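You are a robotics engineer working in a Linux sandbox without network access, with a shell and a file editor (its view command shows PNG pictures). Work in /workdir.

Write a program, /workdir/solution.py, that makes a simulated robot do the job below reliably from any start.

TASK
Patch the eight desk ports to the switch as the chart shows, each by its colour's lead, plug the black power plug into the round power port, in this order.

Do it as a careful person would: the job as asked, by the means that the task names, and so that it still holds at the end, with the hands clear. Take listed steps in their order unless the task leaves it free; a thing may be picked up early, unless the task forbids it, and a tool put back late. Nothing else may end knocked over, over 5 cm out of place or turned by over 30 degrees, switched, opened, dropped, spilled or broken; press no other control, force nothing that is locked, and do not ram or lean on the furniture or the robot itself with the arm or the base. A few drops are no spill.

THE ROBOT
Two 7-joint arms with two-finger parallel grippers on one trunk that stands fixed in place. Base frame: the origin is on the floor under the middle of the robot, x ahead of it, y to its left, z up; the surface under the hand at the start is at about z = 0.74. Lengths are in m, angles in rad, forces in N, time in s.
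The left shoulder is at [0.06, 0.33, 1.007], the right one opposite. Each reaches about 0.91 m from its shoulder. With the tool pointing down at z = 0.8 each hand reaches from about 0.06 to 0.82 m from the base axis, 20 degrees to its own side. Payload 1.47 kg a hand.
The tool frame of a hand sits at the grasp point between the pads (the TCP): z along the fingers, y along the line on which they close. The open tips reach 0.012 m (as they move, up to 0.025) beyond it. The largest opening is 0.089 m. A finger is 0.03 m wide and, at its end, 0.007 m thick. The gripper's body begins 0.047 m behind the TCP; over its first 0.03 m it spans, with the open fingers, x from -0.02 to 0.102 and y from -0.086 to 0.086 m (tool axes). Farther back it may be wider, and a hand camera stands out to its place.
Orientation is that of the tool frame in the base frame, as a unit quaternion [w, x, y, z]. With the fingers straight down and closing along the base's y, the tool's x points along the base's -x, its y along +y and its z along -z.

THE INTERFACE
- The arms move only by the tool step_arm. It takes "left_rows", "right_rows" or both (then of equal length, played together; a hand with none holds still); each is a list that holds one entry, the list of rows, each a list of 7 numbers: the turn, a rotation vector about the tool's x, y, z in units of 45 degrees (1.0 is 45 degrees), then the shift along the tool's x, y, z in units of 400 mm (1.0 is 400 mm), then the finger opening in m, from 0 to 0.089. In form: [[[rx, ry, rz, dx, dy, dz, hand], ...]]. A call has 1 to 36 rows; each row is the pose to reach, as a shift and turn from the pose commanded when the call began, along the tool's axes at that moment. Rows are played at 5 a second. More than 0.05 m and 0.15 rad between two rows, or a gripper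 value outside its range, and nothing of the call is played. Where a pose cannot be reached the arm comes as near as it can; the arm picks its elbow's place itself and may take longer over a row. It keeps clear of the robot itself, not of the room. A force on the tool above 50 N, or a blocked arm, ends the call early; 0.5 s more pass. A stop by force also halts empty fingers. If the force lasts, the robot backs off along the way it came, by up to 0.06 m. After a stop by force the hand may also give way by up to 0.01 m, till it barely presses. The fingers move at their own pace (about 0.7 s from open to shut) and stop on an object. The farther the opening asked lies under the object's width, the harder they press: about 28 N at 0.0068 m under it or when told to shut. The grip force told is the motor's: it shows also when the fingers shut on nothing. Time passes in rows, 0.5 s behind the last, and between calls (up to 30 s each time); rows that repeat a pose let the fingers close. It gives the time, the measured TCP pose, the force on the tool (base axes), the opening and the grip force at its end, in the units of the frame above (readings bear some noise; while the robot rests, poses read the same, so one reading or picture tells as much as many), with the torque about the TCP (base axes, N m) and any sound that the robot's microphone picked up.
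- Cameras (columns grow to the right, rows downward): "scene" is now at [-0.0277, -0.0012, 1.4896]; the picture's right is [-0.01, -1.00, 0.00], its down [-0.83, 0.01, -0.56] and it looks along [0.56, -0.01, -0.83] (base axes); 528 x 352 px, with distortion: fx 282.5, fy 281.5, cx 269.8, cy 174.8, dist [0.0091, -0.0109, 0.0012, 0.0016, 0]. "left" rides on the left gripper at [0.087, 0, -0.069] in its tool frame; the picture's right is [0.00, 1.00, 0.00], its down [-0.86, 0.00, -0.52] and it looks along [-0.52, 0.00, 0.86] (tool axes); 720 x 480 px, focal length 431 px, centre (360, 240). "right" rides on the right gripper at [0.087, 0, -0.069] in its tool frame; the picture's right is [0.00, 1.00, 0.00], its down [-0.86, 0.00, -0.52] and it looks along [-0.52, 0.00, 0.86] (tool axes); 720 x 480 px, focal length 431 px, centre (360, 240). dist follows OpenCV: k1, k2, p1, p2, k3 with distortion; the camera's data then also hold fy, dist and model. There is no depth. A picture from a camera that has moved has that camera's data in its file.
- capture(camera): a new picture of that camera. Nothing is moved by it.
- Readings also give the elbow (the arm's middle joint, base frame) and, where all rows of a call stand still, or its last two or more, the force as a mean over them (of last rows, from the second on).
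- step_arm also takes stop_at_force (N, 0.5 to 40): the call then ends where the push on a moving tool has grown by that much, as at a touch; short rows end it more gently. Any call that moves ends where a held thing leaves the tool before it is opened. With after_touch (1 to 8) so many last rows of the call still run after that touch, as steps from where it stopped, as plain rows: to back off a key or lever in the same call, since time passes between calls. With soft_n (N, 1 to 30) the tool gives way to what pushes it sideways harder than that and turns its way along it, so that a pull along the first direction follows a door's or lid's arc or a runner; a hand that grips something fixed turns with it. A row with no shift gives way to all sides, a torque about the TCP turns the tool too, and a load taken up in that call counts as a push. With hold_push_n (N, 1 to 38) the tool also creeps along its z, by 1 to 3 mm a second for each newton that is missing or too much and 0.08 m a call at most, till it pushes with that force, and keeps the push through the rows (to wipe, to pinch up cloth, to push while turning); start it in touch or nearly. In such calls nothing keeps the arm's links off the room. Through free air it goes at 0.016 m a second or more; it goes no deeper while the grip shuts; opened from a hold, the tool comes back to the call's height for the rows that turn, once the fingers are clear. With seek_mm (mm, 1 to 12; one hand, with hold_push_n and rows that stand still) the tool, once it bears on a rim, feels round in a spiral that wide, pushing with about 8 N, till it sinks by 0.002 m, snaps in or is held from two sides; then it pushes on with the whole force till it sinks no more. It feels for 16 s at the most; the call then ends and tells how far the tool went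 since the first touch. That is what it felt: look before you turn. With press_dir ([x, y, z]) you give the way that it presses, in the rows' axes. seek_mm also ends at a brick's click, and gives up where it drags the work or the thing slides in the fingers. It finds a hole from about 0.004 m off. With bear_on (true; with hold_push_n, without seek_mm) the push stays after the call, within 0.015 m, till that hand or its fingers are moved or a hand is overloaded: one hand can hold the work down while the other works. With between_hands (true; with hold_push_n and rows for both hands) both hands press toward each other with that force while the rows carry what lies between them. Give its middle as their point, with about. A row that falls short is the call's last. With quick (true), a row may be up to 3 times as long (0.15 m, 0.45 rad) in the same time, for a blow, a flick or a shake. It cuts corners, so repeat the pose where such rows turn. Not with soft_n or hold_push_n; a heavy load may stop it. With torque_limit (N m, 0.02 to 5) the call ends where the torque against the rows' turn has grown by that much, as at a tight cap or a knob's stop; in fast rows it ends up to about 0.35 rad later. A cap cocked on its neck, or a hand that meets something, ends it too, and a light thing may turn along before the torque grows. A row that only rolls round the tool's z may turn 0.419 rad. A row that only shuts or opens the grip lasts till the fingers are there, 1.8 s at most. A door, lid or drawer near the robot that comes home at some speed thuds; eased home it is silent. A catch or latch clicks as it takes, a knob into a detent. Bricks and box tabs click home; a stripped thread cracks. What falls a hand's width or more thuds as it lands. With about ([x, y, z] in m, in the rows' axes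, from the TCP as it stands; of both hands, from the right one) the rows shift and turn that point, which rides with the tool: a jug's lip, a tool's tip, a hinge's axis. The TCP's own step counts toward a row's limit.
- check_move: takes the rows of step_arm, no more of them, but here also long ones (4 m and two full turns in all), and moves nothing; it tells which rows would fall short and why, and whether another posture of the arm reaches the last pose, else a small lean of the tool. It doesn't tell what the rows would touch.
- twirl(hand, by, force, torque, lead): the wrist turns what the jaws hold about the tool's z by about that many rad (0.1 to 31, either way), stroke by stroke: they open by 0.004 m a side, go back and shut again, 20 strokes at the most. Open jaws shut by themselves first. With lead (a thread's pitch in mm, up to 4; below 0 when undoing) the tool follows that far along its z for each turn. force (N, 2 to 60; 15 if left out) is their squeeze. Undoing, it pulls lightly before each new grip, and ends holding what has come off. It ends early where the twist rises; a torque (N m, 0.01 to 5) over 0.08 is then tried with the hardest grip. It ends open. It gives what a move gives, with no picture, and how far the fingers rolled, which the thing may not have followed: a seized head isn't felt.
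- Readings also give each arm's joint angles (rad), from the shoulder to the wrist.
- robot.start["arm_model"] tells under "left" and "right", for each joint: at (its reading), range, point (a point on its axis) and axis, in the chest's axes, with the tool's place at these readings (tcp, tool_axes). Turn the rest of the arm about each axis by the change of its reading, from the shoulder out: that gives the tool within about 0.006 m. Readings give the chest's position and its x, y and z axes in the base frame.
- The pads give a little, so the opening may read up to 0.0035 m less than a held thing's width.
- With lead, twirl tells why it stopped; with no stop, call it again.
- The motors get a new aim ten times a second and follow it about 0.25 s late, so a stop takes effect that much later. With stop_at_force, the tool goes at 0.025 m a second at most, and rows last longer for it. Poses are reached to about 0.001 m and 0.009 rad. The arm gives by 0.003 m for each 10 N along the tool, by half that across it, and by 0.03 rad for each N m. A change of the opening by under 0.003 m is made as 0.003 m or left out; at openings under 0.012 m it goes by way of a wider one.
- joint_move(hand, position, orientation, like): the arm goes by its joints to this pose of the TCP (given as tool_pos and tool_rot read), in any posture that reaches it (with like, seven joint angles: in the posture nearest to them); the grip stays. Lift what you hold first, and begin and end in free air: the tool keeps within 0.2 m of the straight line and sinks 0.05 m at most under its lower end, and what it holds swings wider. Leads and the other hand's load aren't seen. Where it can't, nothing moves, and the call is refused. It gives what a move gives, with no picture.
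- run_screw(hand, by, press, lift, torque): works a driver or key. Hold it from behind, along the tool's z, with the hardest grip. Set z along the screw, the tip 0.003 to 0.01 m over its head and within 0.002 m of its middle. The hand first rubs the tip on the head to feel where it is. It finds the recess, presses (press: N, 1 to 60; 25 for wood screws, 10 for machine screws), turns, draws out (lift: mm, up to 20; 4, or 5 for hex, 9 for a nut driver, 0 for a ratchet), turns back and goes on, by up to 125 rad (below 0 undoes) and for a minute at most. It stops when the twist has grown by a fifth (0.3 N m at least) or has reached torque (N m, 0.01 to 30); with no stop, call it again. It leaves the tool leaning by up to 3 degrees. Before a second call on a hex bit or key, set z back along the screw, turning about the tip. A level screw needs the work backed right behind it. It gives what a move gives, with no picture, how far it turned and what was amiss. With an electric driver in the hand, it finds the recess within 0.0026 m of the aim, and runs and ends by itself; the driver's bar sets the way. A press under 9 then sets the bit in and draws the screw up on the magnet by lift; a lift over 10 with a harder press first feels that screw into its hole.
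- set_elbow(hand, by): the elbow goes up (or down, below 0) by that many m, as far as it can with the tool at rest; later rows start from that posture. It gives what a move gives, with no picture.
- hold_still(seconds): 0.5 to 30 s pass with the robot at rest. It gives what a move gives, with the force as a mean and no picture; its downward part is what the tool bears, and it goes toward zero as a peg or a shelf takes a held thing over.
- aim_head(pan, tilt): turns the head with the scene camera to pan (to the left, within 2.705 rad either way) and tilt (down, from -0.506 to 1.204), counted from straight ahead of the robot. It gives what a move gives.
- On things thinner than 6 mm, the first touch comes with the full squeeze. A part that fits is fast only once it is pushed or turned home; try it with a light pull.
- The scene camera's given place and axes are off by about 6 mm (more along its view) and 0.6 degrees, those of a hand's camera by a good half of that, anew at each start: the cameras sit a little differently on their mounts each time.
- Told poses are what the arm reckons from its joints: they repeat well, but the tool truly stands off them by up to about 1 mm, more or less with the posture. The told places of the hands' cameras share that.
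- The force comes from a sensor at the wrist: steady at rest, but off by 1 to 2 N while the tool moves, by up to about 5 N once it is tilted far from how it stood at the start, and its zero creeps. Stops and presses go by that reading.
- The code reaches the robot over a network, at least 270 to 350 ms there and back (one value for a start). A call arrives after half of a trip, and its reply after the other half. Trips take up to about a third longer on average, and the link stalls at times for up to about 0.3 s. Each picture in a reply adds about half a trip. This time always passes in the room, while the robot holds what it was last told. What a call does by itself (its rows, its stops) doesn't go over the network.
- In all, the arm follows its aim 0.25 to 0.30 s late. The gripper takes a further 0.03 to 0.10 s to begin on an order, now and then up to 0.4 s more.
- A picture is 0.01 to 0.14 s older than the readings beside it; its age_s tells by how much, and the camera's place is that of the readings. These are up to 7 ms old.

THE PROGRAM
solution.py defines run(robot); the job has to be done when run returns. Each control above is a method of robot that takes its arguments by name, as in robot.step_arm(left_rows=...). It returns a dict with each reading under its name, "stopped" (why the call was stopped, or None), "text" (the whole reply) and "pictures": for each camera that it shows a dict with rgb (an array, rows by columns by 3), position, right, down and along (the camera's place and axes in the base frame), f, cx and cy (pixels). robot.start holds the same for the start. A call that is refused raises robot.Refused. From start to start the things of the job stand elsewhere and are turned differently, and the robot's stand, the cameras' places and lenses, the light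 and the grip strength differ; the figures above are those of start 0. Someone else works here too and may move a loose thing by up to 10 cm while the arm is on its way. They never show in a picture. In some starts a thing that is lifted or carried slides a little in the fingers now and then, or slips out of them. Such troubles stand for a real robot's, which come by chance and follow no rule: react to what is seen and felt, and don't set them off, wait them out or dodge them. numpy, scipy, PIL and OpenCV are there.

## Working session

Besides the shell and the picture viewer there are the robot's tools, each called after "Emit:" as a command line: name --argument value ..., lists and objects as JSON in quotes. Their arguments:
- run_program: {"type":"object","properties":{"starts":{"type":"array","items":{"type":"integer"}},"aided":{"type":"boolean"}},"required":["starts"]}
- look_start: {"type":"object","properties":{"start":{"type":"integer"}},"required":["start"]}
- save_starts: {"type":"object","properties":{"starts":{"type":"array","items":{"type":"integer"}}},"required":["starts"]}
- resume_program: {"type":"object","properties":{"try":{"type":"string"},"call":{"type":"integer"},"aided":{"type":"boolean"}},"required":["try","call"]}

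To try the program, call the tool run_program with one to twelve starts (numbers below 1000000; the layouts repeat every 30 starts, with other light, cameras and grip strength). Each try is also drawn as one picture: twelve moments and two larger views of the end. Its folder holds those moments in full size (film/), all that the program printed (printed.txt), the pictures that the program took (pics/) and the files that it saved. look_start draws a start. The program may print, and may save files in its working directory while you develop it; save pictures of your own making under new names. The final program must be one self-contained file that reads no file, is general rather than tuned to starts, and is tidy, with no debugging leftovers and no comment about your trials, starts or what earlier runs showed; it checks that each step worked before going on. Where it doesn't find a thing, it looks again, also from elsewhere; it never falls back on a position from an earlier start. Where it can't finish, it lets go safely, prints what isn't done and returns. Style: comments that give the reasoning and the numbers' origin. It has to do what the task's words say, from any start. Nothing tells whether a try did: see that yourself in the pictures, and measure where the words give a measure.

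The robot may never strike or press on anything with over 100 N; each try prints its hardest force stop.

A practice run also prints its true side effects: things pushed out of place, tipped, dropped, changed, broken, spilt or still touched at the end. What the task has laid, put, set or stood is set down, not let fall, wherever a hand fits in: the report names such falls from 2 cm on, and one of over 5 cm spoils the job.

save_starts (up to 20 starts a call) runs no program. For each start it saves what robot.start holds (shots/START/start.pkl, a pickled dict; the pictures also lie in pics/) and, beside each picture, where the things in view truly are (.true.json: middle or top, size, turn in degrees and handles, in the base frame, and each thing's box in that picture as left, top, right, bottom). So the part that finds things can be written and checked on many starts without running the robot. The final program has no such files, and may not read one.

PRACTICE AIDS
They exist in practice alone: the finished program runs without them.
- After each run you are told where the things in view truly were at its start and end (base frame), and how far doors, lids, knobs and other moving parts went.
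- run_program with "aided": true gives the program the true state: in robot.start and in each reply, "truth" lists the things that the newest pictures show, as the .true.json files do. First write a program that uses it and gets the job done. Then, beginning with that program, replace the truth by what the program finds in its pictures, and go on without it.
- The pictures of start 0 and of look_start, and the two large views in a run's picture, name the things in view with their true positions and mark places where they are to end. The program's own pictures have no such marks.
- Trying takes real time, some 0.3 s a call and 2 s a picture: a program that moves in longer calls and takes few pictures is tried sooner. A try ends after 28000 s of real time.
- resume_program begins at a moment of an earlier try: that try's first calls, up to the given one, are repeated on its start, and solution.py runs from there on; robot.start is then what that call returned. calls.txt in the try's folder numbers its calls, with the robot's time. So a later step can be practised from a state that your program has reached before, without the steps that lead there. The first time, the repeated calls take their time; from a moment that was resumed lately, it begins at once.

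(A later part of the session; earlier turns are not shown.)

```bash
cd /workdir; cat src/g_arm.py
```

```text
DOWN = np.diag([-1.0, 1.0, -1.0])
OPEN = 0.089
TRAVEL_Z = TABLE + 0.18
REST_JOINTS = [-0.75, -0.6, 0.0, 2.3, 0.0, 1.4, -2.7]


def stance(point, yaw=0.0, pitch=0.0, roll=0.0):
    return np.array([*point, yaw, pitch, roll], float)


def tool_frame(pose):
    return Frame(pose[:3], rot("z", pose[3]) @ rot("y", -pose[4]) @ rot("x", pose[5]) @ DOWN)


def pose_of(frame, near_yaw):
    yaw, lean, roll = Rotation.from_matrix(frame.axes @ DOWN).as_euler("ZYX")
    return stance(frame.origin, near_yaw + wrap(yaw - near_yaw), -lean, roll)


def shifted(pose, by):
    return pose + np.r_[by, 0, 0, 0]


def at_height(pose, z):
    return shifted(pose, (z - pose[2]) * UP)


@functools.lru_cache
def hand_points(opening):
    xs = [-0.015, 0.0, 0.015]
    reach = [(0.02, 0.008), (0.0, 0.014), (-0.02, 0.028), (-0.035, 0.045)]
    fingers = [grid(xs, np.outer([-1, 1], opening / 2 + np.array([0.002, out])).ravel(), z) for z, out in reach]
    body = grid([-0.02, 0.02], np.linspace(-0.078, 0.078, 9), [-0.047, -0.075])
    camera = grid(np.linspace(0.03, 0.11, 5), [-0.025, 0.025], [-0.047, -0.075])
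    ring = unit(np.arange(0, 2 * np.pi, np.pi / 8))
    wrist = [radius * ring + z * UP for radius, z in [(0.042, -0.08), (0.055, -0.11), (0.065, -0.18), (0.065, -0.25)]]
    return np.vstack([*fingers, body, camera, *wrist])


class Arm:
    def __init__(self, robot, name):
        self.robot, self.name = robot, name
        self.side = 1 if name == "left" else -1
        self.shoulder = np.array([0.06, 0.33 * self.side, 1.007])
        self.reading = robot.start
        self.aim = pose_of(self.frame, 0.0)
        self.opening = min(OPEN, self.width)
        self.error = np.zeros(6)
        self.rack = None
        self.solids = np.vstack([SOLIDS, CHART_STEPS + [0.18, 0.235, 0]])
        self.parked = False
        self.heard = ""
        self.drift = 0.0

    @property
    def frame(self):
        w, x, y, z = self.reading[self.name + "_tool_rot"]
        return Frame(self.reading[self.name + "_tool_pos"], Rotation.from_quat([x, y, z, w]).as_matrix())

    @property
    def pose(self):
        return pose_of(self.frame, self.aim[3])

    @property
    def width(self):
        return self.reading[self.name + "_gripper_width"]

    @property
    def force(self):
        return np.array(self.reading[self.name + "_contact_force"])

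    @property
    def empty(self):
        return self.width < 0.001

    def azimuth(self, point):
        return np.arctan2(*(point[:2] - self.shoulder[:2])[::-1])

    def bearing(self, pose):
        arm = tool_frame(pose).into(self.shoulder) + [0, 0, 0.247]
        stretch = np.hypot(arm[2], np.hypot(arm[0], arm[1]) - 0.076)
        rough = pose[3] - self.azimuth(pose)
        return stretch, self.side * (rough + wrap(np.arctan2(arm[1], arm[0]) - rough))

    def reaches(self, pose):
        stretch, turn = self.bearing(pose)
        swing = np.arccos(np.clip((0.351 ** 2 + stretch ** 2 - 0.298 ** 2) / (2 * 0.351 * stretch), -1, 1))
        return 0.15 < stretch < 0.635 and 0.1 - 0.6 * min(swing, 0.8) < turn < 6.05

    def strain(self, pose):
        turn = self.bearing(pose)[1]
        return 4 * max(0, 0.2 - turn) + 0.15 * max(0, turn - 3.3) + max(0, -self.side * pose[1])

    @property
    def contorted(self):
        return abs(self.reading[self.name + "_joint angles"][2]) > 1.2

    def at(self, point, yaw=0.0, pitch=0.0, roll=0.0):
        return stance(self.rack.out(point), self.rack.yaw + yaw, pitch, roll)

    def clears(self, pose, opening, between_plugs=False):
        hand = hand_points(opening)
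        points = self.rack.into(tool_frame(pose).out(hand))[:, None] + np.array([0, 0.012, 0.03])[:, None, None, None] * UP
        inside = ((points > self.solids[:, 0] - 0.004) & (points < self.solids[:, 1] + 0.004)).all(-1).any(0)
        if between_plugs:
            inside[hand[:, 2] > -0.04, len(SOLIDS) + len(CHART_STEPS):] = False
        return not inside.any()

    def can_follow(self, *ways):
        poses = self.path(ways, 0.5, 1.0)
        answer = self.robot.check_move(**{self.name + "_rows": [self.rows(poses, self.opening)]})
        note("   check", answer["text"][:200])  # DEBUG
        return "would fall short" not in answer["text"]

    def rows(self, poses, opening):
        base = tool_frame(self.aim).inverse()
        moves = [base * tool_frame(p) for p in poses]
        return [[*(Rotation.from_matrix(m.axes).as_rotvec() / (np.pi / 4)).tolist(), *(m.origin / 0.4).tolist(), float(opening)]
                for m in moves]

    def play(self, poses, opening=None, **options):
        self.opening = self.opening if opening is None else opening
        self.parked = False
        for first in range(0, len(poses), 36):
            part = poses[first:first + 36]
            self.reading = self.robot.step_arm(**{self.name + "_rows": [self.rows(part, self.opening)]}, **options)
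            self.aim = part[-1]
            self.heard += str(self.reading.get("heard") or "")
            trace(self)  # DEBUG
            miss = self.pose - self.aim
            give = np.linalg.norm(self.force) / 1100
            short = np.linalg.norm(miss[:3]) > 0.006 + give or np.abs(miss[3:]).max() > 0.07 + give
            if self.reading["stopped"] or short:
                self.aim = self.pose
                return False
        return True

    def path(self, ways, step, turn=0.13):
        poses, here = [], self.aim
        for way in ways:
            if way is not ways[-1] and np.abs(way - here).max() < 1e-4:
                continue
            count = max(1, int(np.ceil(max(np.linalg.norm(way[:3] - here[:3]) / step, np.abs(way[3:] - here[3:]).sum() / turn))))
            poses += [here + (way - here) * k / count for k in range(1, count + 1)]
            here = way
        return poses

    def move(self, *ways, step=0.04, opening=None, **options):
        return self.play(self.path(ways, step), opening, **options)

    def settle(self, pose):
        miss = self.pose - pose
        if np.abs(miss[:3]).max() > 0.0006 or np.abs(miss[3:]).max() > 0.012:
            self.aim = self.pose
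            self.move(pose)

    def jaws(self, opening):
        self.play([self.aim], opening)

    def ways_to(self, pose):
        top = max(TRAVEL_Z, min(self.aim[2], pose[2]))
        return [at_height(self.aim, max(top, self.aim[2])), at_height(pose, max(top, pose[2])), pose]

    def travel(self, pose, opening=OPEN):
        self.aim = self.pose
        if self.move(*self.ways_to(pose), opening=opening):
            return True
        self.park()
        return self.move(*self.ways_to(pose), opening=opening)

    def park(self):
        if self.parked:
            return
        rest = stance([0.27, 0.56 * self.side, 1.05], 1.2 * self.side)
        x, y, z, w = Rotation.from_matrix(tool_frame(rest).axes).as_quat()
        self.aim = self.pose
        nearer = max(0.0, np.linalg.norm(self.aim[:2] - self.shoulder[:2]) - 0.55) * unit(self.azimuth(self.aim))
        clear = at_height(self.aim, max(self.aim[2], 0.9))
        for ways in ([clear, at_height(shifted(clear, -nearer), 1.0)], [(clear + rest) / 2], [rest]):
            self.move(*ways)
            try:
                self.reading = self.robot.joint_move(hand=self.name, position=rest[:3].tolist(), orientation=[w, x, y, z], like=REST_JOINTS)
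            except self.robot.Refused:
                note("   !refused")  # DEBUG
                continue
            self.aim = rest
            break
        self.parked = True
        trace(self)  # DEBUG

    def look(self):
        reply = self.robot.capture(camera=self.name)
        view = View(reply["pictures"][self.name], self.error, self.width)
        record(self, reply, view)  # DEBUG
        return view
```

```bash
cd /workdir; cat src/h_job.py
```

```text
TIP = 0.0245
PLUG_AXIS = 0.006
CARRY_Z = TABLE + 0.11
CLEAR_Z = TABLE + 0.16
SNAG = 10.0
TIME_LIMIT = 6000


@dataclass
class Grip:
    arm: Arm
    pose: np.ndarray
    place: Frame
    opening: float
    along: float = GRIP_REAR
    aside: float = 0.0
    cost: float = 0.0
    direct: bool = False
    on_cable: bool = False
    slide: float = 0.0
    twin_side: float = 0.0

    def moved(self, spot):
        point = spot.out(self.place.into(self.arm.rack.into(self.pose[:3])))
        return stance(self.arm.rack.out(point), self.pose[3] + wrap(spot.yaw - self.place.yaw), *self.pose[4:])

    @property
    def slid(self):
        return self.moved(self.place * Frame.level(0, self.slide, 0, 0))

    def holding(self, centre, heading, roll=0.0):
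        rack = self.arm.rack
        offset = tool_frame(self.pose).into(rack.out(self.place.out(PLUG_AXIS * UP))) * [1, 0, 1]
        yaw = self.pose[3] + wrap(heading - self.place.yaw)
        pose = stance(rack.out(centre), yaw + wrap(2 * (rack.yaw + heading - yaw)) / 2, self.pose[4], roll)
        return shifted(pose, -tool_frame(pose).axes @ offset)

    def seating(self, shape, port, depth):
        return self.holding(port + [depth - shape.tip, 0, 0], 0.0)

    @property
    def in_tool(self):
        return tool_frame(self.holding(np.zeros(3), 0.0)).inverse() * self.arm.rack

    def allow_for(self, slip):
        lying = self.arm.rack * self.place * Frame.level(0, 0, PLUG_AXIS, 0)
        self.pose = pose_of(lying * (self.in_tool * slip).inverse(), self.pose[3])


def grip_pose(arm, point, yaw, pitch, roll, tips, opening):
    pose = arm.at(point, yaw, pitch, roll)
    pose[2] += tips + 0.012 * abs(pitch) + (opening / 2 + 0.004) * abs(roll)
    pose[:3] -= TIP * tool_frame(pose).axes[:, 2]
    return pose


LEANS = sorted([(0, 0), (0.08, 0), (-0.08, 0), (0.15, 0), (-0.15, 0)]
               + [tuple(size * unit(way)[:2]) for size in (0.1, 0.2, 0.3) for way in np.arange(8) * np.pi / 4],
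               key=lambda lean: 3 * abs(lean[0]) + 5 * abs(lean[1]))


def grips_at(arm, place, offset, tips, opening, choices):
    point = place.out(offset)
    for half_turns in range(-2, 4):
        upright = grip_pose(arm, point, place.yaw + np.pi * half_turns, 0, 0, tips, opening)
        stretch, turn = arm.bearing(upright)
        if stretch < 0.72 and -0.6 < turn < 6.3:
            poses = (grip_pose(arm, point, place.yaw + np.pi * half_turns, *lean, tips, opening) for lean in LEANS)
            usable = (pose for pose in poses if arm.reaches(pose) and arm.reaches(shifted(pose, 0.09 * UP)) and arm.clears(pose, opening))
            for pose in itertools.islice(usable, choices):
                yield pose, 3 * abs(pose[4]) + 5 * abs(pose[5]) + 0.3 * (half_turns % 2) + arm.strain(pose)


def seating_strain(grip, shape, port):
    poses = [grip.seating(shape, port + [0, 0, rise], depth) for rise, depth in [(0, 0.02), (0.035, -0.012), (0, 0.009)]]
    if all(map(grip.arm.reaches, poses)) and grip.arm.clears(poses[-1], shape.width, between_plugs=True):
        return grip.arm.strain(poses[0])
    return None


class Stuck(Exception):
    pass


class Job:
    def __init__(self, robot):
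        self.robot = robot
        self.arms = [Arm(robot, "left"), Arm(robot, "right")]
        self.active = self.arms[0]
        self.ports = {}
        self.seated = set()
        self.where = {}
        self.over = collections.Counter()
        self.afresh()

    def afresh(self):
        self.failed, self.spots = [], []
        self.rolled = self.balked = self.misses = 0

    def use(self, arm):
        for other in self.arms:
            if other is not arm:
                other.park()
        self.active = arm
        return arm

    def find_rack(self):
        yield rough_rack(View(self.robot.start["pictures"]["scene"]))[1]
        for pan in (0.0, 0.3, -0.3):
            self.active.park()
            self.robot.aim_head(pan=pan, tilt=0.9)
            yield rough_rack(View(self.robot.capture(camera="scene")["pictures"]["scene"]))[1]

    def measure_rack(self, arm, guesses):
        for retry, rack in enumerate(guesses):
            views = []
            for (x, y, z), yaw, pitch in [((-0.13, 0.03, 0.20), 0, 0.45), ((-0.07, 0.05, 0.12), 0, 0.6),
                                          ((-0.05, 0.06, 0.11), 0.7, 0.2), ((-0.04, 0.10, 0.11), 1.3, 0.0)]:
                pose = stance(rack.out([x - 0.01 * retry, arm.side * (y - 0.015 * retry), z]), arm.side * yaw, pitch)
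                if arm.reaches(pose):
                    (arm.move if views else self.use(arm).travel)(pose)
                    views.append(arm.look())
                    if len(views) == 1:
                        score, rack = fine_rack(views[0], rack)
                        note("fine", score)  # DEBUG
                        if score < 0.5:
                            break
            fit = calibrate(views, rack) if len(views) > 2 else None
            if fit:
                arm.rack, arm.error = fit
                note("calib", arm.rack.origin, arm.rack.yaw, arm.error)  # DEBUG
                return [(view, arm.rack) for view in views]
            note("!calib")  # DEBUG
        raise Stuck("the switch and the panel were not found")

    def read_chart(self, arm):
        for place in ([-0.10, 0.22, 0.24], [-0.06, 0.17, 0.28], [-0.14, 0.27, 0.27], [-0.02, 0.22, 0.24]):
            pose = arm.at(place, 0, 0.85)
            pose[3] = max(0, arm.azimuth(pose) + 0.1)
            self.use(arm).travel(pose)
            view = arm.look()
            score, chart = find_chart(view, arm.rack)
            names, doubt = read_swatches([(view, chart)], CHART_SQUARES, grid(0, [-0.004, 0, 0.004], [-0.003, 0.003]))
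            note("chart", score, arm.rack.into(chart.origin), names, doubt)  # DEBUG
            if score > 0.8 and doubt < 0.3:
                for hand in self.arms:
                    hand.solids = np.vstack([SOLIDS, CHART_STEPS + arm.rack.into(chart.origin)])
                return names
        raise Stuck("the chart could not be read")

    def face_ports(self, side, height):
        arm = self.arms[side < 0]
        self.use(arm).travel(arm.at([-0.09, side * 0.06, height], 0, 0.5))
        return arm.look(), arm.rack

    def read_desks(self, sights):
        closer = ([self.face_ports(side, height) for side in (1, -1)] for height in (0.15, 0.20))
        for views in itertools.chain([sights], closer):
            names, doubt = read_swatches(views, PANEL_PORTS, grid(0, [-0.0095, 0, 0.0095], [-0.0095, 0.0095]))
            note(names, doubt)  # DEBUG
            if doubt < 0.3:
                return names
        raise Stuck("the colours of the desk ports could not be read")

    def survey_side(self, arm):
        for x, y in [(0.06, 0.24), (0.06, 0.41), (-0.08, 0.41), (-0.08, 0.22)]:
            self.overview(np.array([x, arm.side * y - 0.015]), arm)

    def survey(self):
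        left, right = self.arms
        left.park()
        right.park()
        sights = self.measure_rack(right, self.find_rack())
        self.survey_side(right)
        sights += self.measure_rack(left, [right.rack] * 3)
        chart = self.read_chart(left)
        self.survey_side(left)
        desks = self.read_desks(sights)
        self.ports = {colour: [SWITCH_PORTS[chart.index(colour)], PANEL_PORTS[desks.index(colour)]] for colour in COLOURS}
        self.ports["black"] = [POWER_PORT]

    def plan_from(self, arm, floor=0.0, view=None):
        return Plan(view or arm.look(), arm.rack, arm.solids, floor)

    def mark_seated(self, colour, end):
        self.seated.add((colour, end))
        for arm in self.arms:
            arm.solids = np.vstack([arm.solids, [self.ports[colour][end] + [[-0.031, -0.007, -0.006], [0, 0.007, 0.006]]]])

    def overview(self, spot, arm=None):
        options = []
        for hand in [arm] if arm else self.arms:
            pose = hand.at([*spot, 0.22])
            pose[3] = hand.side * max(0, hand.side * hand.azimuth(pose) + 0.35)
            pose = shifted(pose, -0.05 * unit(pose[3]))
            away = np.linalg.norm(pose[:2] - hand.shoulder[:2])
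            short = away - np.clip(away, 0.24, 0.64)
            options.append((abs(short) + 0.03 * (hand is not self.active), hand, shifted(pose, -short * unit(hand.azimuth(pose)))))
        _, arm, pose = min(options, key=lambda option: option[0])
        self.use(arm).travel(pose)
        view = arm.look()
        plan = self.plan_from(arm, view=view)
        for colour in LABEL:
            if not any((colour, end) in self.seated for end in (0, 1)):
                plugs = [plug.place.origin[:2] for plug in plan.plugs(colour) if plug.score > 0.7]
                if plugs:
                    self.where[colour] = np.mean(plugs, axis=0)
                for other, length in plan.lying_on(colour).items():
                    self.over[other, colour] = max(self.over[other, colour], length)
        return plan, view

    def side_of(self, colour):
        return 1 if self.where.get(colour, self.ports[colour][0])[1] > -0.015 else -1

    def open_ends(self, colour):
        return [end for end in range(len(self.ports[colour])) if (colour, end) not in self.seated]

    def search(self, colour):
        side = self.side_of(colour)
        spots = [np.array([x, s * y]) for s in (side, -side) for x, y in [(-0.08, 0.24), (0.1, 0.27), (-0.06, 0.03), (-0.06, 0.45), (0.1, 0.45)]]
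        if colour in self.where:
            spots = sorted([self.where[colour], *spots], key=lambda spot: np.linalg.norm(spot - self.where[colour]))
        for spot in spots:
            plan, view = self.overview(spot)
            on_switch = self.plan_from(self.active, SWITCH_TOP, view)
            yield on_switch if not plan.plugs(colour) and on_switch.plugs(colour) else plan

    def next_end(self, colour, twin_side):
        ends = self.open_ends(colour)
        crossing = len(ends) == 2 and twin_side * (self.ports[colour][0][1] - self.ports[colour][1][1]) > 1.5 * PITCH
        return 1 if crossing else ends[0]

    def penalty(self, arm, pose):
        near = [grip for grip in self.failed if np.linalg.norm(grip.pose[:3] - pose[:3]) < 0.015]
        return sum(2.0 if grip.arm is arm and abs(grip.pose[3] - pose[3]) < 0.3 else 1.0 for grip in near)

    def plug_grips(self, plan, colour, plug, port):
        shape, room = shape_of(colour), plan.finger_room(colour, plug.place)
        note("   plug", plug.place.origin.round(4), round(plug.place.yaw, 2), round(plug.score, 2), room)  # DEBUG
        for arm in self.arms if room else []:
            along, aside, tips, slide = room
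            opening = 0.0 if slide else shape.width + 0.009
            for pose, awkward in grips_at(arm, plug.place, [along, aside, 0], tips, opening, 7):
                cost = awkward + 10 * tips + 0.1 * (arm is not self.active) + self.penalty(arm, pose)
                grip = Grip(arm, pose, plug.place, opening, along, aside, cost + (3.2 if slide else 1.2), slide=slide)
                if not slide or arm.clears(grip.slid, opening):
                    yield grip
                strain = seating_strain(grip, shape, port) if along == GRIP_REAR else None
                if strain is not None:
                    yield replace(grip, cost=cost + strain + 10 * abs(pose[5]), direct=True)

    def cable_grips(self, plan, colour, place, trail):
        for cost, pinch, opening, aside in sorted(plan.pinches(colour, trail), key=lambda pinch: pinch[0])[:18:3]:
            for arm in self.arms:
                for pose, awkward in grips_at(arm, pinch, [0, aside, 0], 0.0003, opening, 1):
                    way = np.sign(np.cos(pose[3] - arm.rack.yaw - pinch.yaw))
                    yield Grip(arm, pose, place, opening, aside=way * aside, cost=2.2 + cost + awkward + self.penalty(arm, pose), on_cable=True)

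    def options(self, plan, colour):
        plugs, ends, side = plan.plugs(colour), self.open_ends(colour), self.side_of(colour)
        for plug in plugs:
            twin_side = plan.twin_side(colour, plug) if len(ends) == 2 else 0
            port = self.ports[colour][self.next_end(colour, twin_side)]
            outer = min(plugs, key=lambda other: -side * other.place.origin[1]).place.origin
            shadowed = len(plugs) == len(ends) == 2 and outer[0] < 0 and side * (outer[1] - port[1]) < 0.05
            trail = plan.trail(colour, plug.place * Frame.level(shape_of(colour).boot, 0, 0, np.pi))
            for grip in itertools.chain(self.plug_grips(plan, colour, plug, port), self.cable_grips(plan, colour, plug.place, trail)):
                if twin_side == -side:
                    extra = 4.0 if grip.direct else 0.0 if shadowed else 2.0
                else:
                    extra = 2.0 * shadowed
                if len(ends) == 2 and self.rolled > 2:
                    extra = 3.0 * (np.linalg.norm(plug.place.origin - self.spots[-1]) < 0.025)
                yield replace(grip, cost=grip.cost + (0 if grip.slide else extra), twin_side=twin_side)
        exits = [[self.ports[colour][0] - [0.033, 0, 0]], grid(0, np.arange(-0.14, 0.13, 0.01), 0)]
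        anchors = [plan.cells(point) for end in range(len(self.ports[colour])) if end not in ends for point in exits[end]]
        for trail in [way for trail in plan.trails(colour) for way in (trail, trail[::-1])]:
            place = Frame.level(*trail[0, :2], plan.floor, np.arctan2(*(trail[0] - trail[5])[1::-1]))
            nearest = min([np.linalg.norm(plug.place.origin - place.origin) for plug in plugs], default=1.0)
            doubt = 0.5 + 8 * (nearest if len(plugs) >= len(ends) else rack_distance(trail[0]))
            doubt += 3 * (nearest < 0.03 or any(np.linalg.norm(plan.cells(trail[0]) - cell) < 18 for cell in anchors))
            for grip in self.cable_grips(plan, colour, place, trail):
                yield replace(grip, cost=grip.cost + doubt)

    def staging(self, plan, grip, colour, port):
        arm, side, start = grip.arm, self.side_of(colour), grip.place.origin
        others = ((plan.things(colour) > 0) & (plan.labels != LABEL[colour]) | ~plan.seen).astype(np.uint8)
        twins = [plug.place for plug in plan.plugs(colour) if np.linalg.norm(plug.place.origin - start) > 0.008]
        for twin in twins:
            plan.fill(others, plan.outline([-0.02, -0.007, 0], [0.023, 0.007, 0.012], twin), 1)
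        for name in COLOURS:
            if not self.open_ends(name):
                middle = plan.cells(np.mean(self.ports[name], axis=0) * [1, 1, 0])
                loop = np.argwhere(plan.things(colour) & (plan.labels == LABEL[name]))[:, ::-1]
                plan.fill(others, np.vstack([middle, loop[np.linalg.norm(loop - middle, axis=1) < 0.24 / plan.CELL]]), 1)
        room = ndimage.distance_transform_edt(others == 0).astype(np.float32) * plan.CELL
        x, y, turn = grid(np.arange(-0.11, 0.1, 0.015), np.arange(-0.45, 0.44, 0.015), [0, -0.4, 0.4, -0.8, 0.8]).T
        spots, heading = np.c_[x, y, 0 * x], grip.place.yaw + turn
< truncated lines 301-380 >
...          return None
        if grip.slide:
            arm.play([arm.aim] * 10 + arm.path([at_height(grip.slid, arm.aim[2])], 0.003), hold_push_n=4)
            arm.aim = arm.pose
            arm.move(shifted(arm.aim, 0.03 * UP))
            note("   !slid")  # DEBUG
            return None
        arm.jaws(0.0)
        return None if arm.empty else replace(grip, pose=arm.pose)

    def square_up(self, grip, shape, port, way):
        arm, first, opening = grip.arm, grip, 0.022
        for roll in (0.45 * way, -0.45 * way):
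            point, yaw = first.place.out([first.along, 0, 0]), first.pose[3] - arm.rack.yaw
            pose = grip_pose(arm, point, yaw, first.pose[4], roll, 0.001, opening)
            if not shape.fits(arm.width) and arm.reaches(pose) and arm.clears(pose, opening):
                arm.jaws(opening)
                arm.move(shifted(first.pose, 0.003 * UP), pose, step=0.006, stop_at_force=8)
                arm.jaws(0.0)
                note("   square", roll, arm.width)  # DEBUG
                grip = replace(grip, pose=arm.pose, place=first.place * Frame.level(0, 0, 0.002, 0))
        return replace(grip, direct=grip.direct and seating_strain(grip, shape, port) is not None)

    def drag(self, grip, spot):
        arm, goal = grip.arm, grip.moved(spot)
        for lift in (0.005, 0.04, 0.08):
            done = arm.move(*(at_height(pose, goal[2] + lift) for pose in (arm.aim, goal)), step=0.01, stop_at_force=6)
            if done or arm.empty:
                break
        if lift > 0.005 and not arm.empty:
            arm.move(at_height(arm.aim, goal[2] + 0.005), step=0.01, stop_at_force=6)
        return done

    def carry(self, arm, goal, side):
        here, there = arm.rack.into(arm.aim[:3]), arm.rack.into(goal[:3])
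        top = max(CARRY_Z, goal[2], arm.aim[2] + 0.01)
        ways = [at_height(arm.aim, top), at_height(goal, top), goal]
        edge = RACK_LEFT + 0.07 if side > 0 else RACK_RIGHT - 0.07
        beside, across = sorted([here, there], key=lambda point: -side * point[1])
        if side * beside[1] > side * edge - 0.06 > side * across[1]:
            corner = arm.at([-0.06, side * min(side * edge, side * beside[1]), 0])
            corner[3:] = goal[3:] + (0.3 if beside is here else 0.7) * (arm.aim[3:] - goal[3:])
            ways.insert(1, at_height(corner, top))
        return arm.move(*ways, step=0.025, stop_at_force=SNAG)

    def put_down(self, grip, goal, side):
        arm = grip.arm
        for pose in (goal, grip.pose):
            if not arm.empty and self.carry(arm, shifted(pose, 0.015 * UP), side):
                break
        if not arm.empty:
            arm.move(at_height(arm.aim, pose[2]), step=0.004, stop_at_force=8)

    def let_go(self, arm, opening):
        arm.jaws(opening)
        for count in range(12):
            slack = arm.force
            clear = at_height(arm.aim, max(arm.aim[2] + 0.03, CLEAR_Z))
            if arm.move(clear, step=0.02, stop_at_force=SNAG * (1 + count // 4)):
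                return
            pull = (arm.force - slack) * [1, 1, 0]
            arm.move(shifted(arm.aim, 0.02 * pull / max(np.linalg.norm(pull), 1)), step=0.01, stop_at_force=SNAG)
            other = arm.aim + [0, 0, 0, 0.8 * (-1) ** (count // 2), 0, 0] if count % 2 else arm.aim
            wide = (0.045, 0.0, OPEN)[count % 3]
            if count > 1 and arm.reaches(other) and arm.clears(other, wide):
                note("   !unhook", count)  # DEBUG
                arm.move(other, opening=wide, stop_at_force=SNAG)
        raise Stuck(f"the {arm.name} hand is caught in a lead")

    def poise(self, grip, colour, port, sweep, side, keen):
        arm, shape = grip.arm, shape_of(colour)
        for _ in range(3):
            hover = grip.seating(shape, port + [0, sweep, 0.035], -0.012)
            if not arm.can_follow(at_height(arm.aim, max(arm.aim[2], CARRY_Z)), hover, grip.seating(shape, port, 0), grip.seating(shape, port, 0.015)):
                return False
            if not self.carry(arm, hover, side):
                return False
            if shape is POWER_PLUG:
                return True
            slip, evidence = slip_in_hand(arm.look(), arm.frame * grip.in_tool, colour)
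            if slip is None:
                return False
            if evidence < (0.03 if keen else 0.1):
                return True
            grip.allow_for(slip)
            keen = False
            note("   !allow", grip.pose.round(3))  # DEBUG
            if seating_strain(grip, shape, port) is None:
                return False
        return False

    def insert(self, grip, colour, port, side):
        arm, shape = grip.arm, shape_of(colour)
        ahead, across = arm.rack.axes.T[:2]

        def nose(depth, dy=0.0, dz=0.0):
            return grip.seating(shape, port + [0, dy + arm.drift, dz + 0.0005], depth)

        for retry, sweep in enumerate((side * 0.06, -side * 0.04) if port[0] == 0 else (0.0, 0.0)):
            if not arm.reaches(nose(-0.012, sweep, 0.035)):
                sweep /= 3
            if not self.poise(grip, colour, port, sweep, side, keen=retry > 0):
                return False
            ways = [nose(-0.003, sweep, 0.024), nose(-0.003, 0, 0.024)] if sweep else [nose(-0.01)]
            back = 0.0
            if arm.move(*ways, nose(-0.004), step=0.012, stop_at_force=SNAG):
                arm.settle(nose(-0.004))
                arm.look()  # DEBUG
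                arm.heard, rest = "", arm.force
                home = self.feel_for_port(arm, nose, shape)
                if home is not None and not self.press(arm, home, rest) and self.is_caught(arm, home):
                    back = 0.007
                    note("   regrip")  # DEBUG
                    arm.jaws(shape.width + 0.004)
                    arm.move(shifted(arm.aim, -back * ahead), step=0.004, stop_at_force=SNAG)
                    arm.jaws(0.0)
                    self.press(arm, shifted(home, -back * ahead), rest)
                if "snap" in arm.heard:
                    arm.drift += 0.5 * np.clip((arm.pose - nose(0))[:3] @ across, -0.002, 0.002)
                    return True
                arm.move(shifted(arm.aim, (nose(-0.004 - back) - arm.aim)[:3] @ ahead * ahead), step=0.004)
            if arm.empty:
                break
            away = shifted(arm.aim, (nose(-0.012 - back) - arm.aim)[:3] @ ahead * ahead)
            arm.move(away, at_height(away, nose(0, 0, 0.035)[2]), step=0.012, stop_at_force=2 * SNAG)
            if back:
                break
        return False

    def feel_for_port(self, arm, nose, shape):
        felt = []
        for dy, dz in [(0, 0), (0, 0.0025), (0.002, 0), (-0.002, 0), (0, -0.0025)]:
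            if dy or dz:
                arm.move(nose(-0.004, dy, dz))
            rest = arm.force
            if not arm.move(nose(0.0055, dy, dz), step=0.004) or arm.empty:
                return None
            note("  probe", dy, dz, (arm.force - rest).round(1))  # DEBUG
            felt.append(((rest - arm.force)[0], dy, dz))
            if felt[-1][0] < 7.5 or "snap" in arm.heard:
                return nose(shape.tip - shape.front, dy, dz)
            arm.move(nose(-0.004, dy, dz))
        push, dy, dz = min(felt)
        if shape is POWER_PLUG and push < 13:
            arm.move(nose(-0.004, dy, dz))
            return nose(shape.tip - shape.front, dy, dz)
        return None

    def press(self, arm, home, rest):
        ahead, aside, beyond = arm.rack.axes[:, 0], np.zeros(3), 0.005
        while beyond < 0.036 and not arm.empty and "snap" not in arm.heard:
            arm.move(shifted(home, beyond * (ahead + 0.15 * UP) + aside), step=0.004)
            load = arm.force - rest
            push = -load @ ahead
            past, *off_axis = (arm.pose - home)[:3] @ arm.rack.axes
            if arm.reading["stopped"] or push > 39 or past > 0.005 or np.hypot(*off_axis) > 0.0038:
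                break
            aside += (load + push * ahead) / 5000
            beyond += min(0.005, (44 - push) / 2000)
        arm.move(shifted(arm.aim, (arm.pose[:3] - arm.aim[:3]) * 1.1))
        return "snap" in arm.heard

    def is_caught(self, arm, home):
        across = arm.rack.axes[:, 1]
        if arm.empty or np.linalg.norm((home - arm.pose)[:3]) > 0.008:
            return False
        here, forces = arm.aim, []
        for aside in (0.0025, -0.0025, 0.0):
            arm.move(shifted(here, aside * across))
            forces.append(arm.force @ across)
        note("   caught", forces)  # DEBUG
        return forces[1] - forces[0] > 7

    def tipping(self, grip, spot, way):
        arm = grip.arm
        for roll in (0.9 * way, 0.6 * way):
            pose = grip.holding(spot.out(0.023 * UP), spot.yaw, roll)
            if arm.reaches(pose) and arm.clears(pose, 0.03) and arm.can_follow(at_height(pose, CARRY_Z), pose):
                note("   tipping", roll)  # DEBUG
                return pose
        return grip.holding(spot.out((PLUG_AXIS + 0.002) * UP), spot.yaw)

    def shake_out(self, arm, twirl):
        note("   shake", int(twirl))  # DEBUG
        level = at_height(arm.aim * [1, 1, 1, 1, 1, 0], CARRY_Z)
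        rising = list(itertools.takewhile(arm.reaches, [shifted(level, rise * UP) for rise in np.arange(0.02, 0.25, 0.02)]))
        if arm.move(at_height(arm.aim, CARRY_Z), level, step=0.02, stop_at_force=6) and rising:
            arm.move(*rising, step=0.01, stop_at_force=4)
            high = shifted(arm.aim, -0.03 * UP)
            turned = high + [0, 0, 0, arm.side * np.pi * (1 if arm.bearing(high)[1] < 2.9 else -1), 0, 0]
            if twirl and arm.reaches(turned):
                arm.move(high, turned, at_height(turned, CARRY_Z), at_height(high, CARRY_Z), step=0.02, stop_at_force=6)
            arm.move(at_height(high, CARRY_Z), step=0.02, stop_at_force=6)

    def use_plug(self, grip, colour, end, spot):
        arm, port, shape, side = grip.arm, self.ports[colour][end], shape_of(colour), self.side_of(colour)
        note("   width", arm.width, "" if shape.fits(arm.width) else "!odd")  # DEBUG
        way = (-1) ** self.rolled
        if colour != "black" and not shape.fits(arm.width):
            grip = self.square_up(grip, shape, port, way)
        if arm.empty:
            return False
        if colour != "black" and not shape.fits(arm.width):
            self.rolled += 1
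            self.shake_out(arm, twirl=self.rolled % 3 == 0)
            self.put_down(grip, self.tipping(grip, spot, way), side)
            return False
        if grip.direct and shape.fits(arm.width):
            if self.insert(grip, colour, port, side):
                return True
            self.balked += 1
            if self.balked > 1 and colour != "black" and not arm.empty:
                if self.carry(arm, at_height(grip.moved(spot), CARRY_Z), side):
                    self.shake_out(arm, twirl=False)
        self.put_down(grip, grip.moved(spot), side)
        note("   lost" * arm.empty)  # DEBUG
        return False

    def attempt(self, colour):
        grip, end, spot = self.choose(colour)
        if grip is None:
            note("   no grip")  # DEBUG
            self.where.pop(colour, None)
            return
        arm = grip.arm
        note("   grip", arm.name, grip.pose.round(3), "cost %.2f" % grip.cost, f"direct{end}" * int(grip.direct), f"cable{grip.opening * 1000:.0f}" * int(grip.on_cable), "slide" * bool(grip.slide), "front" * (grip.along > 0), "outer" * int(grip.twin_side == -self.side_of(colour)))  # DEBUG
        note("   spot", spot.origin.round(3), round(spot.yaw, 2))  # DEBUG
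        held = self.take(grip, colour, self.ports[colour][end])
        note("   not taken" * (held is None))  # DEBUG
        if held is None or held.on_cable and not self.drag(held, spot):
            self.failed.append(grip)
        elif not held.on_cable and self.use_plug(held, colour, end, spot):
            self.let_go(arm, shape_of(colour).width + 0.005)
            self.mark_seated(colour, end)
            self.afresh()
            return
        if held:
            self.spots.append(spot.origin)
            self.where[colour] = arm.rack.into(arm.aim[:3])[:2]
        self.let_go(arm, grip.opening)
        if arm.contorted:
            arm.park()

    def free_hand(self):
        arm = self.active
        arm.aim = arm.pose
        if arm.opening == 0 and not arm.empty:
            arm.move(at_height(arm.aim, TABLE + 0.028), step=0.01, stop_at_force=5)
        if not arm.parked:
            self.let_go(arm, max(arm.width, 0.022))
            arm.park()

    def plug_in(self, colour):
        self.afresh()
        while self.open_ends(colour) and self.misses < 8:
            note("==", colour, len(self.ports[colour]) - len(self.open_ends(colour)), self.active.reading["clock"])  # DEBUG
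            if self.active.reading["clock"] > TIME_LIMIT:
                raise Stuck("it is taking too long")
            self.misses += 1
            try:
                self.attempt(colour)
            except self.robot.Refused as error:
                note("!refused", error)  # DEBUG
                self.free_hand()
        self.active.park()

    def inspect(self):
        sights = [self.face_ports(side, 0.17) for side in (-1, 1)]
        self.active.park()
        for colour, end in sorted(self.seated):
            if colour != "black" and any(sight_port(view, rack, self.ports[colour][end], 0.002) is not None for view, rack in sights):
                note("!empty", colour, end)  # DEBUG
                self.seated.remove((colour, end))

    def undone(self):
        return [colour for colour in LABEL if colour not in self.ports or self.open_ends(colour)]

    def patch(self):
        waiting = [colour for colour in self.undone() if colour != "black"]
        while waiting:
            colour = min(waiting, key=lambda name: np.linalg.norm(self.where.get(name, (0.15, 0.2)) - np.array([-0.06, -0.015]))
                         + 0.5 * sum(self.over[other, name] > self.over[name, other] + 2.5 for other in waiting))
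            waiting.remove(colour)
            self.plug_in(colour)

    def work(self):
        self.survey()
        for _ in range(4):
            self.patch()
            note("== check 0", self.active.reading["clock"])  # DEBUG
            self.inspect()
            if self.undone() == ["black"]:
                self.plug_in("black")
                note("== end 0", self.active.reading["clock"])  # DEBUG
                self.inspect()
            if not self.undone():
                return


def run(robot):
    job = Job(robot)
    try:
        job.work()
    except (Stuck, robot.Refused) as error:
        print("Giving up:", error)
        with contextlib.suppress(Stuck, robot.Refused):
            job.free_hand()
    undone = ["the power plug" if colour == "black" else f"the {colour} lead" for colour in job.undone()]
    print("Not plugged in: " + ", ".join(undone) if undone else "All eight leads and the power plug are in.")
```

```bash
cd /workdir; sed -n 298,385p src/h_job.py; ls runs/026_start145; grep -n -i "pop\|snap" runs/026_start145/trace.txt | cut -c1-200
```

```text
        room = ndimage.distance_transform_edt(others == 0).astype(np.float32) * plan.CELL
        x, y, turn = grid(np.arange(-0.11, 0.1, 0.015), np.arange(-0.45, 0.44, 0.015), [0, -0.4, 0.4, -0.8, 0.8]).T
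        spots, heading = np.c_[x, y, 0 * x], grip.place.yaw + turn
        free = np.min([sample(room, plan.cells(spots + ahead * unit(heading))) for ahead in (-0.04, -0.01, 0.02)], axis=0)
        cost = (np.linalg.norm(spots - start, axis=1) + 0.7 * np.hypot(x + 0.03, y - side * 0.26) + 0.1 * np.abs(turn)
                + 3 * np.maximum(0, 0.04 - free) + 2 * np.maximum(0, 0.2 - np.abs(y + 0.015)))
        spread = 0.14 if self.rolled else min(0.05 + 0.03 * len(self.spots), 0.17)
        for used in self.spots + ([] if grip.direct and not self.rolled else [start]):
            cost += 0.5 * np.maximum(0, 1 - np.linalg.norm(spots - used, axis=1) / spread)
        for twin in twins:
            cost += 10 * np.maximum(0, 0.025 + grip.twin_side * twin.into(spots)[:, 1]) * abs(grip.twin_side)
        seated = [at for end, at in enumerate(self.ports[colour]) if end not in self.open_ends(colour)]
        if seated:
            free[np.linalg.norm(spots - seated[0] + [0.05, 0, 0], axis=1) > 0.33] = 0
        elif colour != "black":
            tail = spots - 0.12 * unit(heading)
            free[(tail[:, 0] < FRONT_EDGE) | (tail[:, 1] > LEFT_EDGE)] = 0
        home = Frame.level(0, 0, 0, 0)
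        inserting = [hand for hand in self.arms for pitch in (0, 0.08, 0.15) if seating_strain(
            Grip(hand, grip_pose(hand, [GRIP_REAR, 0, 0], 0, pitch, 0, 0.0025, 0), home, 0), shape_of(colour), port) is not None]
        apart = np.linalg.norm(spots[:, None] - np.clip(spots[:, None], arm.solids[:, 0], arm.solids[:, 1]), axis=2)
        roomy = (apart > np.where(arm.solids[:, 1, 2] > 0.1, 0.125, 0.04)).all(1)
        handy = np.any([np.abs(np.linalg.norm((arm.rack.out(spots) - hand.shoulder)[:, :2], axis=1) - 0.455) < 0.185 for hand in inserting], axis=0)
        for k in sorted(np.flatnonzero((free > 0.02) & roomy & handy), key=cost.__getitem__)[:300]:
            spot = Frame.level(*spots[k], heading[k])
            goal = grip.moved(spot)
            way = np.linspace(goal, grip.pose, 5 if grip.on_cable else 1, endpoint=False)
            if arm.rack.into(goal[:3])[0] > FRONT_EDGE + 0.01 and all(arm.reaches(pose) and arm.clears(pose, grip.opening) for pose in way):
                return spot
        return None

    def choose(self, colour):
        wide = functools.cache(lambda: self.overview(np.array([-0.03, self.side_of(colour) * 0.28]))[0])
        options, sighted = [], False
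        for count, plan in enumerate(self.search(colour)):
            if plan.plugs(colour) and not sighted:
                self.where[colour], sighted = np.mean([plug.place.origin[:2] for plug in plan.plugs(colour)], axis=0), True
            options = sorted(options + [(grip, plan) for grip in self.options(plan, colour)], key=lambda option: option[0].cost)[:25]
            while options and (count >= 3 or sighted and options[0][0].cost < 4.5 + count):
                grip, seen = options.pop(0)
                end = self.next_end(colour, grip.twin_side)
                spot = None if self.rolled or seen.floor else self.staging(seen, grip, colour, self.ports[colour][end])
                if spot is None and (self.rolled or not (grip.direct or grip.slide)):
                    spot = self.staging(wide(), grip, colour, self.ports[colour][end])
                if spot or grip.direct or grip.slide:
                    return grip, end, spot or grip.place
        return None, None, None

    def second_look(self, grip, colour, port):
        arm = grip.arm
        plan = self.plan_from(arm, grip.place.origin[2])
        if grip.on_cable:
            tips = arm.rack.into(tool_frame(grip.pose).out([0, 0, TIP]))
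            heading = grip.pose[3] - arm.rack.yaw
            expected = tips - grip.aside * unit(heading + np.pi / 2)
            pinch, cover = plan.on_cable(colour, expected, heading + np.arange(-0.5, 0.51, 0.1), 0.025)
            pose = grip.pose + np.r_[(arm.rack.axes @ (pinch.origin - expected))[:2], 0, wrap(pinch.yaw - heading), 0, 0]
            return replace(grip, pose=pose) if cover > 0.45 and arm.clears(shifted(pose, 0.003 * UP), grip.opening - 0.004) else None
        options = [(np.linalg.norm(new.pose[:3] - grip.pose[:3]) + 0.05 * np.abs(new.pose[3:] - grip.pose[3:]).sum(), new)
                   for plug in plan.plugs(colour) if plan.shows(colour, plug.place)
                   for new in self.plug_grips(plan, colour, plug, port) if new.arm is arm and (grip.direct or not new.direct)]
        change, new = min(options, key=lambda option: option[0] + 0.004 * option[1].cost, default=(1, None))
        return new if change < 0.03 else None

    def take(self, grip, colour, port):
        arm = self.use(grip.arm)
        for _ in range(3):
            hover = shifted(grip.pose, 0.1 * UP)
            if not arm.travel(hover, OPEN if arm.clears(hover, OPEN) else 0.04):
                return None
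            grip, first = self.second_look(grip, colour, port), grip
            if grip is None:
                return None
            if np.linalg.norm(grip.pose[:3] - first.pose[:3]) < 0.012:
                break
        arm.move(shifted(grip.pose, 0.1 * UP), opening=grip.opening)
        above = shifted(grip.pose, 0.016 * UP)
        if not arm.move(above, step=0.01, stop_at_force=SNAG):
            return None
        arm.settle(above)
        arm.move(grip.pose, step=0.004, stop_at_force=8)
        if arm.pose[2] > grip.pose[2] + (0.007 if grip.on_cable else 0.004):
            return None
        if grip.slide:
            arm.play([arm.aim] * 10 + arm.path([at_height(grip.slid, arm.aim[2])], 0.003), hold_push_n=4)
            arm.aim = arm.pose
            arm.move(shifted(arm.aim, 0.03 * UP))
            note("   !slid")  # DEBUG
calls.txt
film
film.png
pics
printed.txt
shot000.pkl
shot001.pkl
shot002.pkl
shot003.pkl
shot004.pkl
shot005.pkl
shot006.pkl
shot007.pkl
shot008.pkl
shot009.pkl
shot010.pkl
shot011.pkl
shot012.pkl
shot013.pkl
shot014.pkl
shot015.pkl
shot016.pkl
shot017.pkl
shot018.pkl
shot019.pkl
shot020.pkl
shot021.pkl
shot022.pkl
shot023.pkl
shot024.pkl
shot025.pkl
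shot026.pkl
shot027.pkl
shot028.pkl
shot029.pkl
shot030.pkl
shot031.pkl
shot032.pkl
shot033.pkl
shot034.pkl
shot035.pkl
shot036.pkl
shot037.pkl
shot038.pkl
shot039.pkl
shot040.pkl
shot041.pkl
shot042.pkl
shot043.pkl
shot044.pkl
shot045.pkl
shot046.pkl
shot047.pkl
shot048.pkl
shot049.pkl
shot050.pkl
shot051.pkl
shot052.pkl
shot053.pkl
shot054.pkl
shot055.pkl
shot056.pkl
shot057.pkl
shot058.pkl
shot059.pkl
shot060.pkl
shot061.pkl
shot062.pkl
shot063.pkl
shot064.pkl
shot065.pkl
shot066.pkl
shot067.pkl
shot068.pkl
shot069.pkl
shot070.pkl
shot071.pkl
shot072.pkl
shot073.pkl
shot074.pkl
shot075.pkl
shot076.pkl
shot077.pkl
shot078.pkl
shot079.pkl
shot080.pkl
shot081.pkl
shot082.pkl
shot083.pkl
shot084.pkl
shot085.pkl
shot086.pkl
shot087.pkl
shot088.pkl
shot089.pkl
shot090.pkl
shot091.pkl
shot092.pkl
shot093.pkl
shot094.pkl
shot095.pkl
shot096.pkl
shot097.pkl
shot098.pkl
shot099.pkl
shot100.pkl
shot101.pkl
shot102.pkl
shot103.pkl
shot104.pkl
shot105.pkl
shot106.pkl
shot107.pkl
shot108.pkl
shot109.pkl
shot110.pkl
shot111.pkl
shot112.pkl
shot113.pkl
shot114.pkl
shot115.pkl
shot116.pkl
shot117.pkl
shot118.pkl
shot119.pkl
solution.py
trace.txt
75:    l t=124.6 p=[-0.0204, -0.106, 0.0536, 0.002, -0.02, -0.004] miss=10.3/0.019 F=[-16.4, 2.6, 3.1] w=0.0136 q=[-2.23, -0.74, 2.68, 1.57, 0.4, 0.94, -2.83] snap 
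103:    l t=166.6 p=[0.0831, -0.0762, 0.1067, 0.004, -0.02, -0.002] miss=4.9/0.014 F=[-13.2, 2.8, 2.9] w=0.0136 q=[-2.49, -0.98, 2.7, 0.96, 0.39, 1.28, -2.86] snap 
158:    l t=251.2 p=[-0.0231, 0.104, 0.0534, 3.1436, 0.008, -0.004] miss=7.3/0.012 F=[-15.0, 1.9, 5.3] w=0.0136 q=[-0.14, 0.47, 0.37, 1.98, -0.25, 0.74, 0.39] snap 
186:    l t=299.1 p=[0.0836, 0.0742, 0.1067, 0.004, -0.01, -0.004] miss=5.0/0.008 F=[-15.0, 2.8, 3.5] w=0.0136 q=[-0.11, 0.76, 0.48, 1.37, -0.36, 1.1, -2.72] snap 
241:    l t=391.5 p=[0.0836, -0.0159, 0.1062, 0.0, -0.008, 0.004] miss=5.2/0.016 F=[-14.2, 3.9, 2.7] w=0.0136 q=[-0.11, 0.98, 0.82, 1.17, -0.69, 1.27, -2.47] snap 
272:    r t=446.2 p=[-0.0209, -0.0738, 0.0533, 0.004, -0.002, 0.002] miss=4.9/0.009 F=[-8.4, -0.8, 1.0] w=0.0136 q=[0.14, 0.89, 0.68, 1.42, -0.6, 1.04, -2.2] snap 
340:    l t=594.4 p=[-0.0236, 0.044, 0.0532, 3.1436, 0.012, -0.006] miss=7.7/0.012 F=[-16.9, 1.6, 6.0] w=0.0136 q=[0.32, 0.49, -0.0, 1.92, 0.0, 0.75, 0.32] snap 
421:    l t=735.9 p=[0.0824, 0.1041, 0.1021, -0.0043, 0.1502, 0.0043] miss=11.6/0.025 F=[-20.6, -0.2, -0.1] w=0.0136 q=[0.0, 0.59, 0.22, 1.66, -0.21, 0.77, -2.83] snap 
453:    l t=790.2 p=[0.083, 0.0139, 0.1063, 0.002, -0.01, 0.002] miss=5.5/0.010 F=[-11.5, 1.7, 2.8] w=0.0136 q=[0.04, 0.81, 0.42, 1.27, -0.33, 1.14, -2.66] snap 
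491:    l t=845.8 p=[-0.0235, 0.0741, 0.05, -0.0039, 0.1181, -0.0018] miss=0.5/0.006 F=[1.5, -1.5, 4.2] w=0.0136 q=[-0.13, 0.45, 0.41, 2.08, -0.38, 0.56, -2.6] snap 
524:    r t=904.9 p=[-0.0195, -0.043, 0.055, -0.0, -0.014, -0.006] miss=9.7/0.015 F=[-14.7, -5.4, 3.4] w=0.0136 q=[0.34, 0.91, 0.48, 1.28, -0.42, 1.06, -2.27] snap 
552:    r t=953.2 p=[0.0817, -0.1032, 0.1076, -0.002, 0.066, 0.0001] miss=5.2/0.017 F=[-11.8, -4.3, 2.8] w=0.0136 q=[0.28, 1.0, 0.46, 0.95, -0.45, 1.22, -2.45] snap 
590:    l t=1025.0 p=[-0.0245, 0.0141, 0.0547, 3.1397, -0.09, 0.0019] miss=6.4/0.011 F=[-12.3, -0.4, 4.4] w=0.0136 q=[0.4, 0.46, -0.03, 1.98, -0.04, 0.62, 0.41] snap 
627:    l t=1086.7 p=[0.0846, 0.044, 0.106, 0.002, -0.014, 0.006] miss=9.3/0.016 F=[-21.2, 2.8, 5.2] w=0.0136 q=[0.05, 0.77, 0.32, 1.31, -0.25, 1.12, -2.74] snap 
738:    r t=1282.7 p=[-0.0254, -0.013, 0.0538, -3.1457, 0.022, 0.012] miss=9.2/0.021 F=[-18.1, -7.7, 5.5] w=0.0136 q=[0.62, 0.92, 0.12, 1.16, -0.1, 1.09, 0.75] snap 
784:    l t=1359.5 p=[0.0811, -0.0459, 0.1057, 3.1316, 0.016, -0.0039] miss=8.3/0.015 F=[-17.1, 1.1, 2.8] w=0.0136 q=[0.08, 0.94, 0.57, 1.1, -0.48, 1.24, 0.6] snap 
822:    r t=1434.4 p=[-0.0204, -0.1435, 0.0539, -3.1436, 0.014, 0.004] miss=9.0/0.015 F=[-15.3, -3.7, 3.2] w=0.012 q=[0.53, 0.65, -0.01, 1.64, 0.02, 0.87, 0.51] snap 
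```

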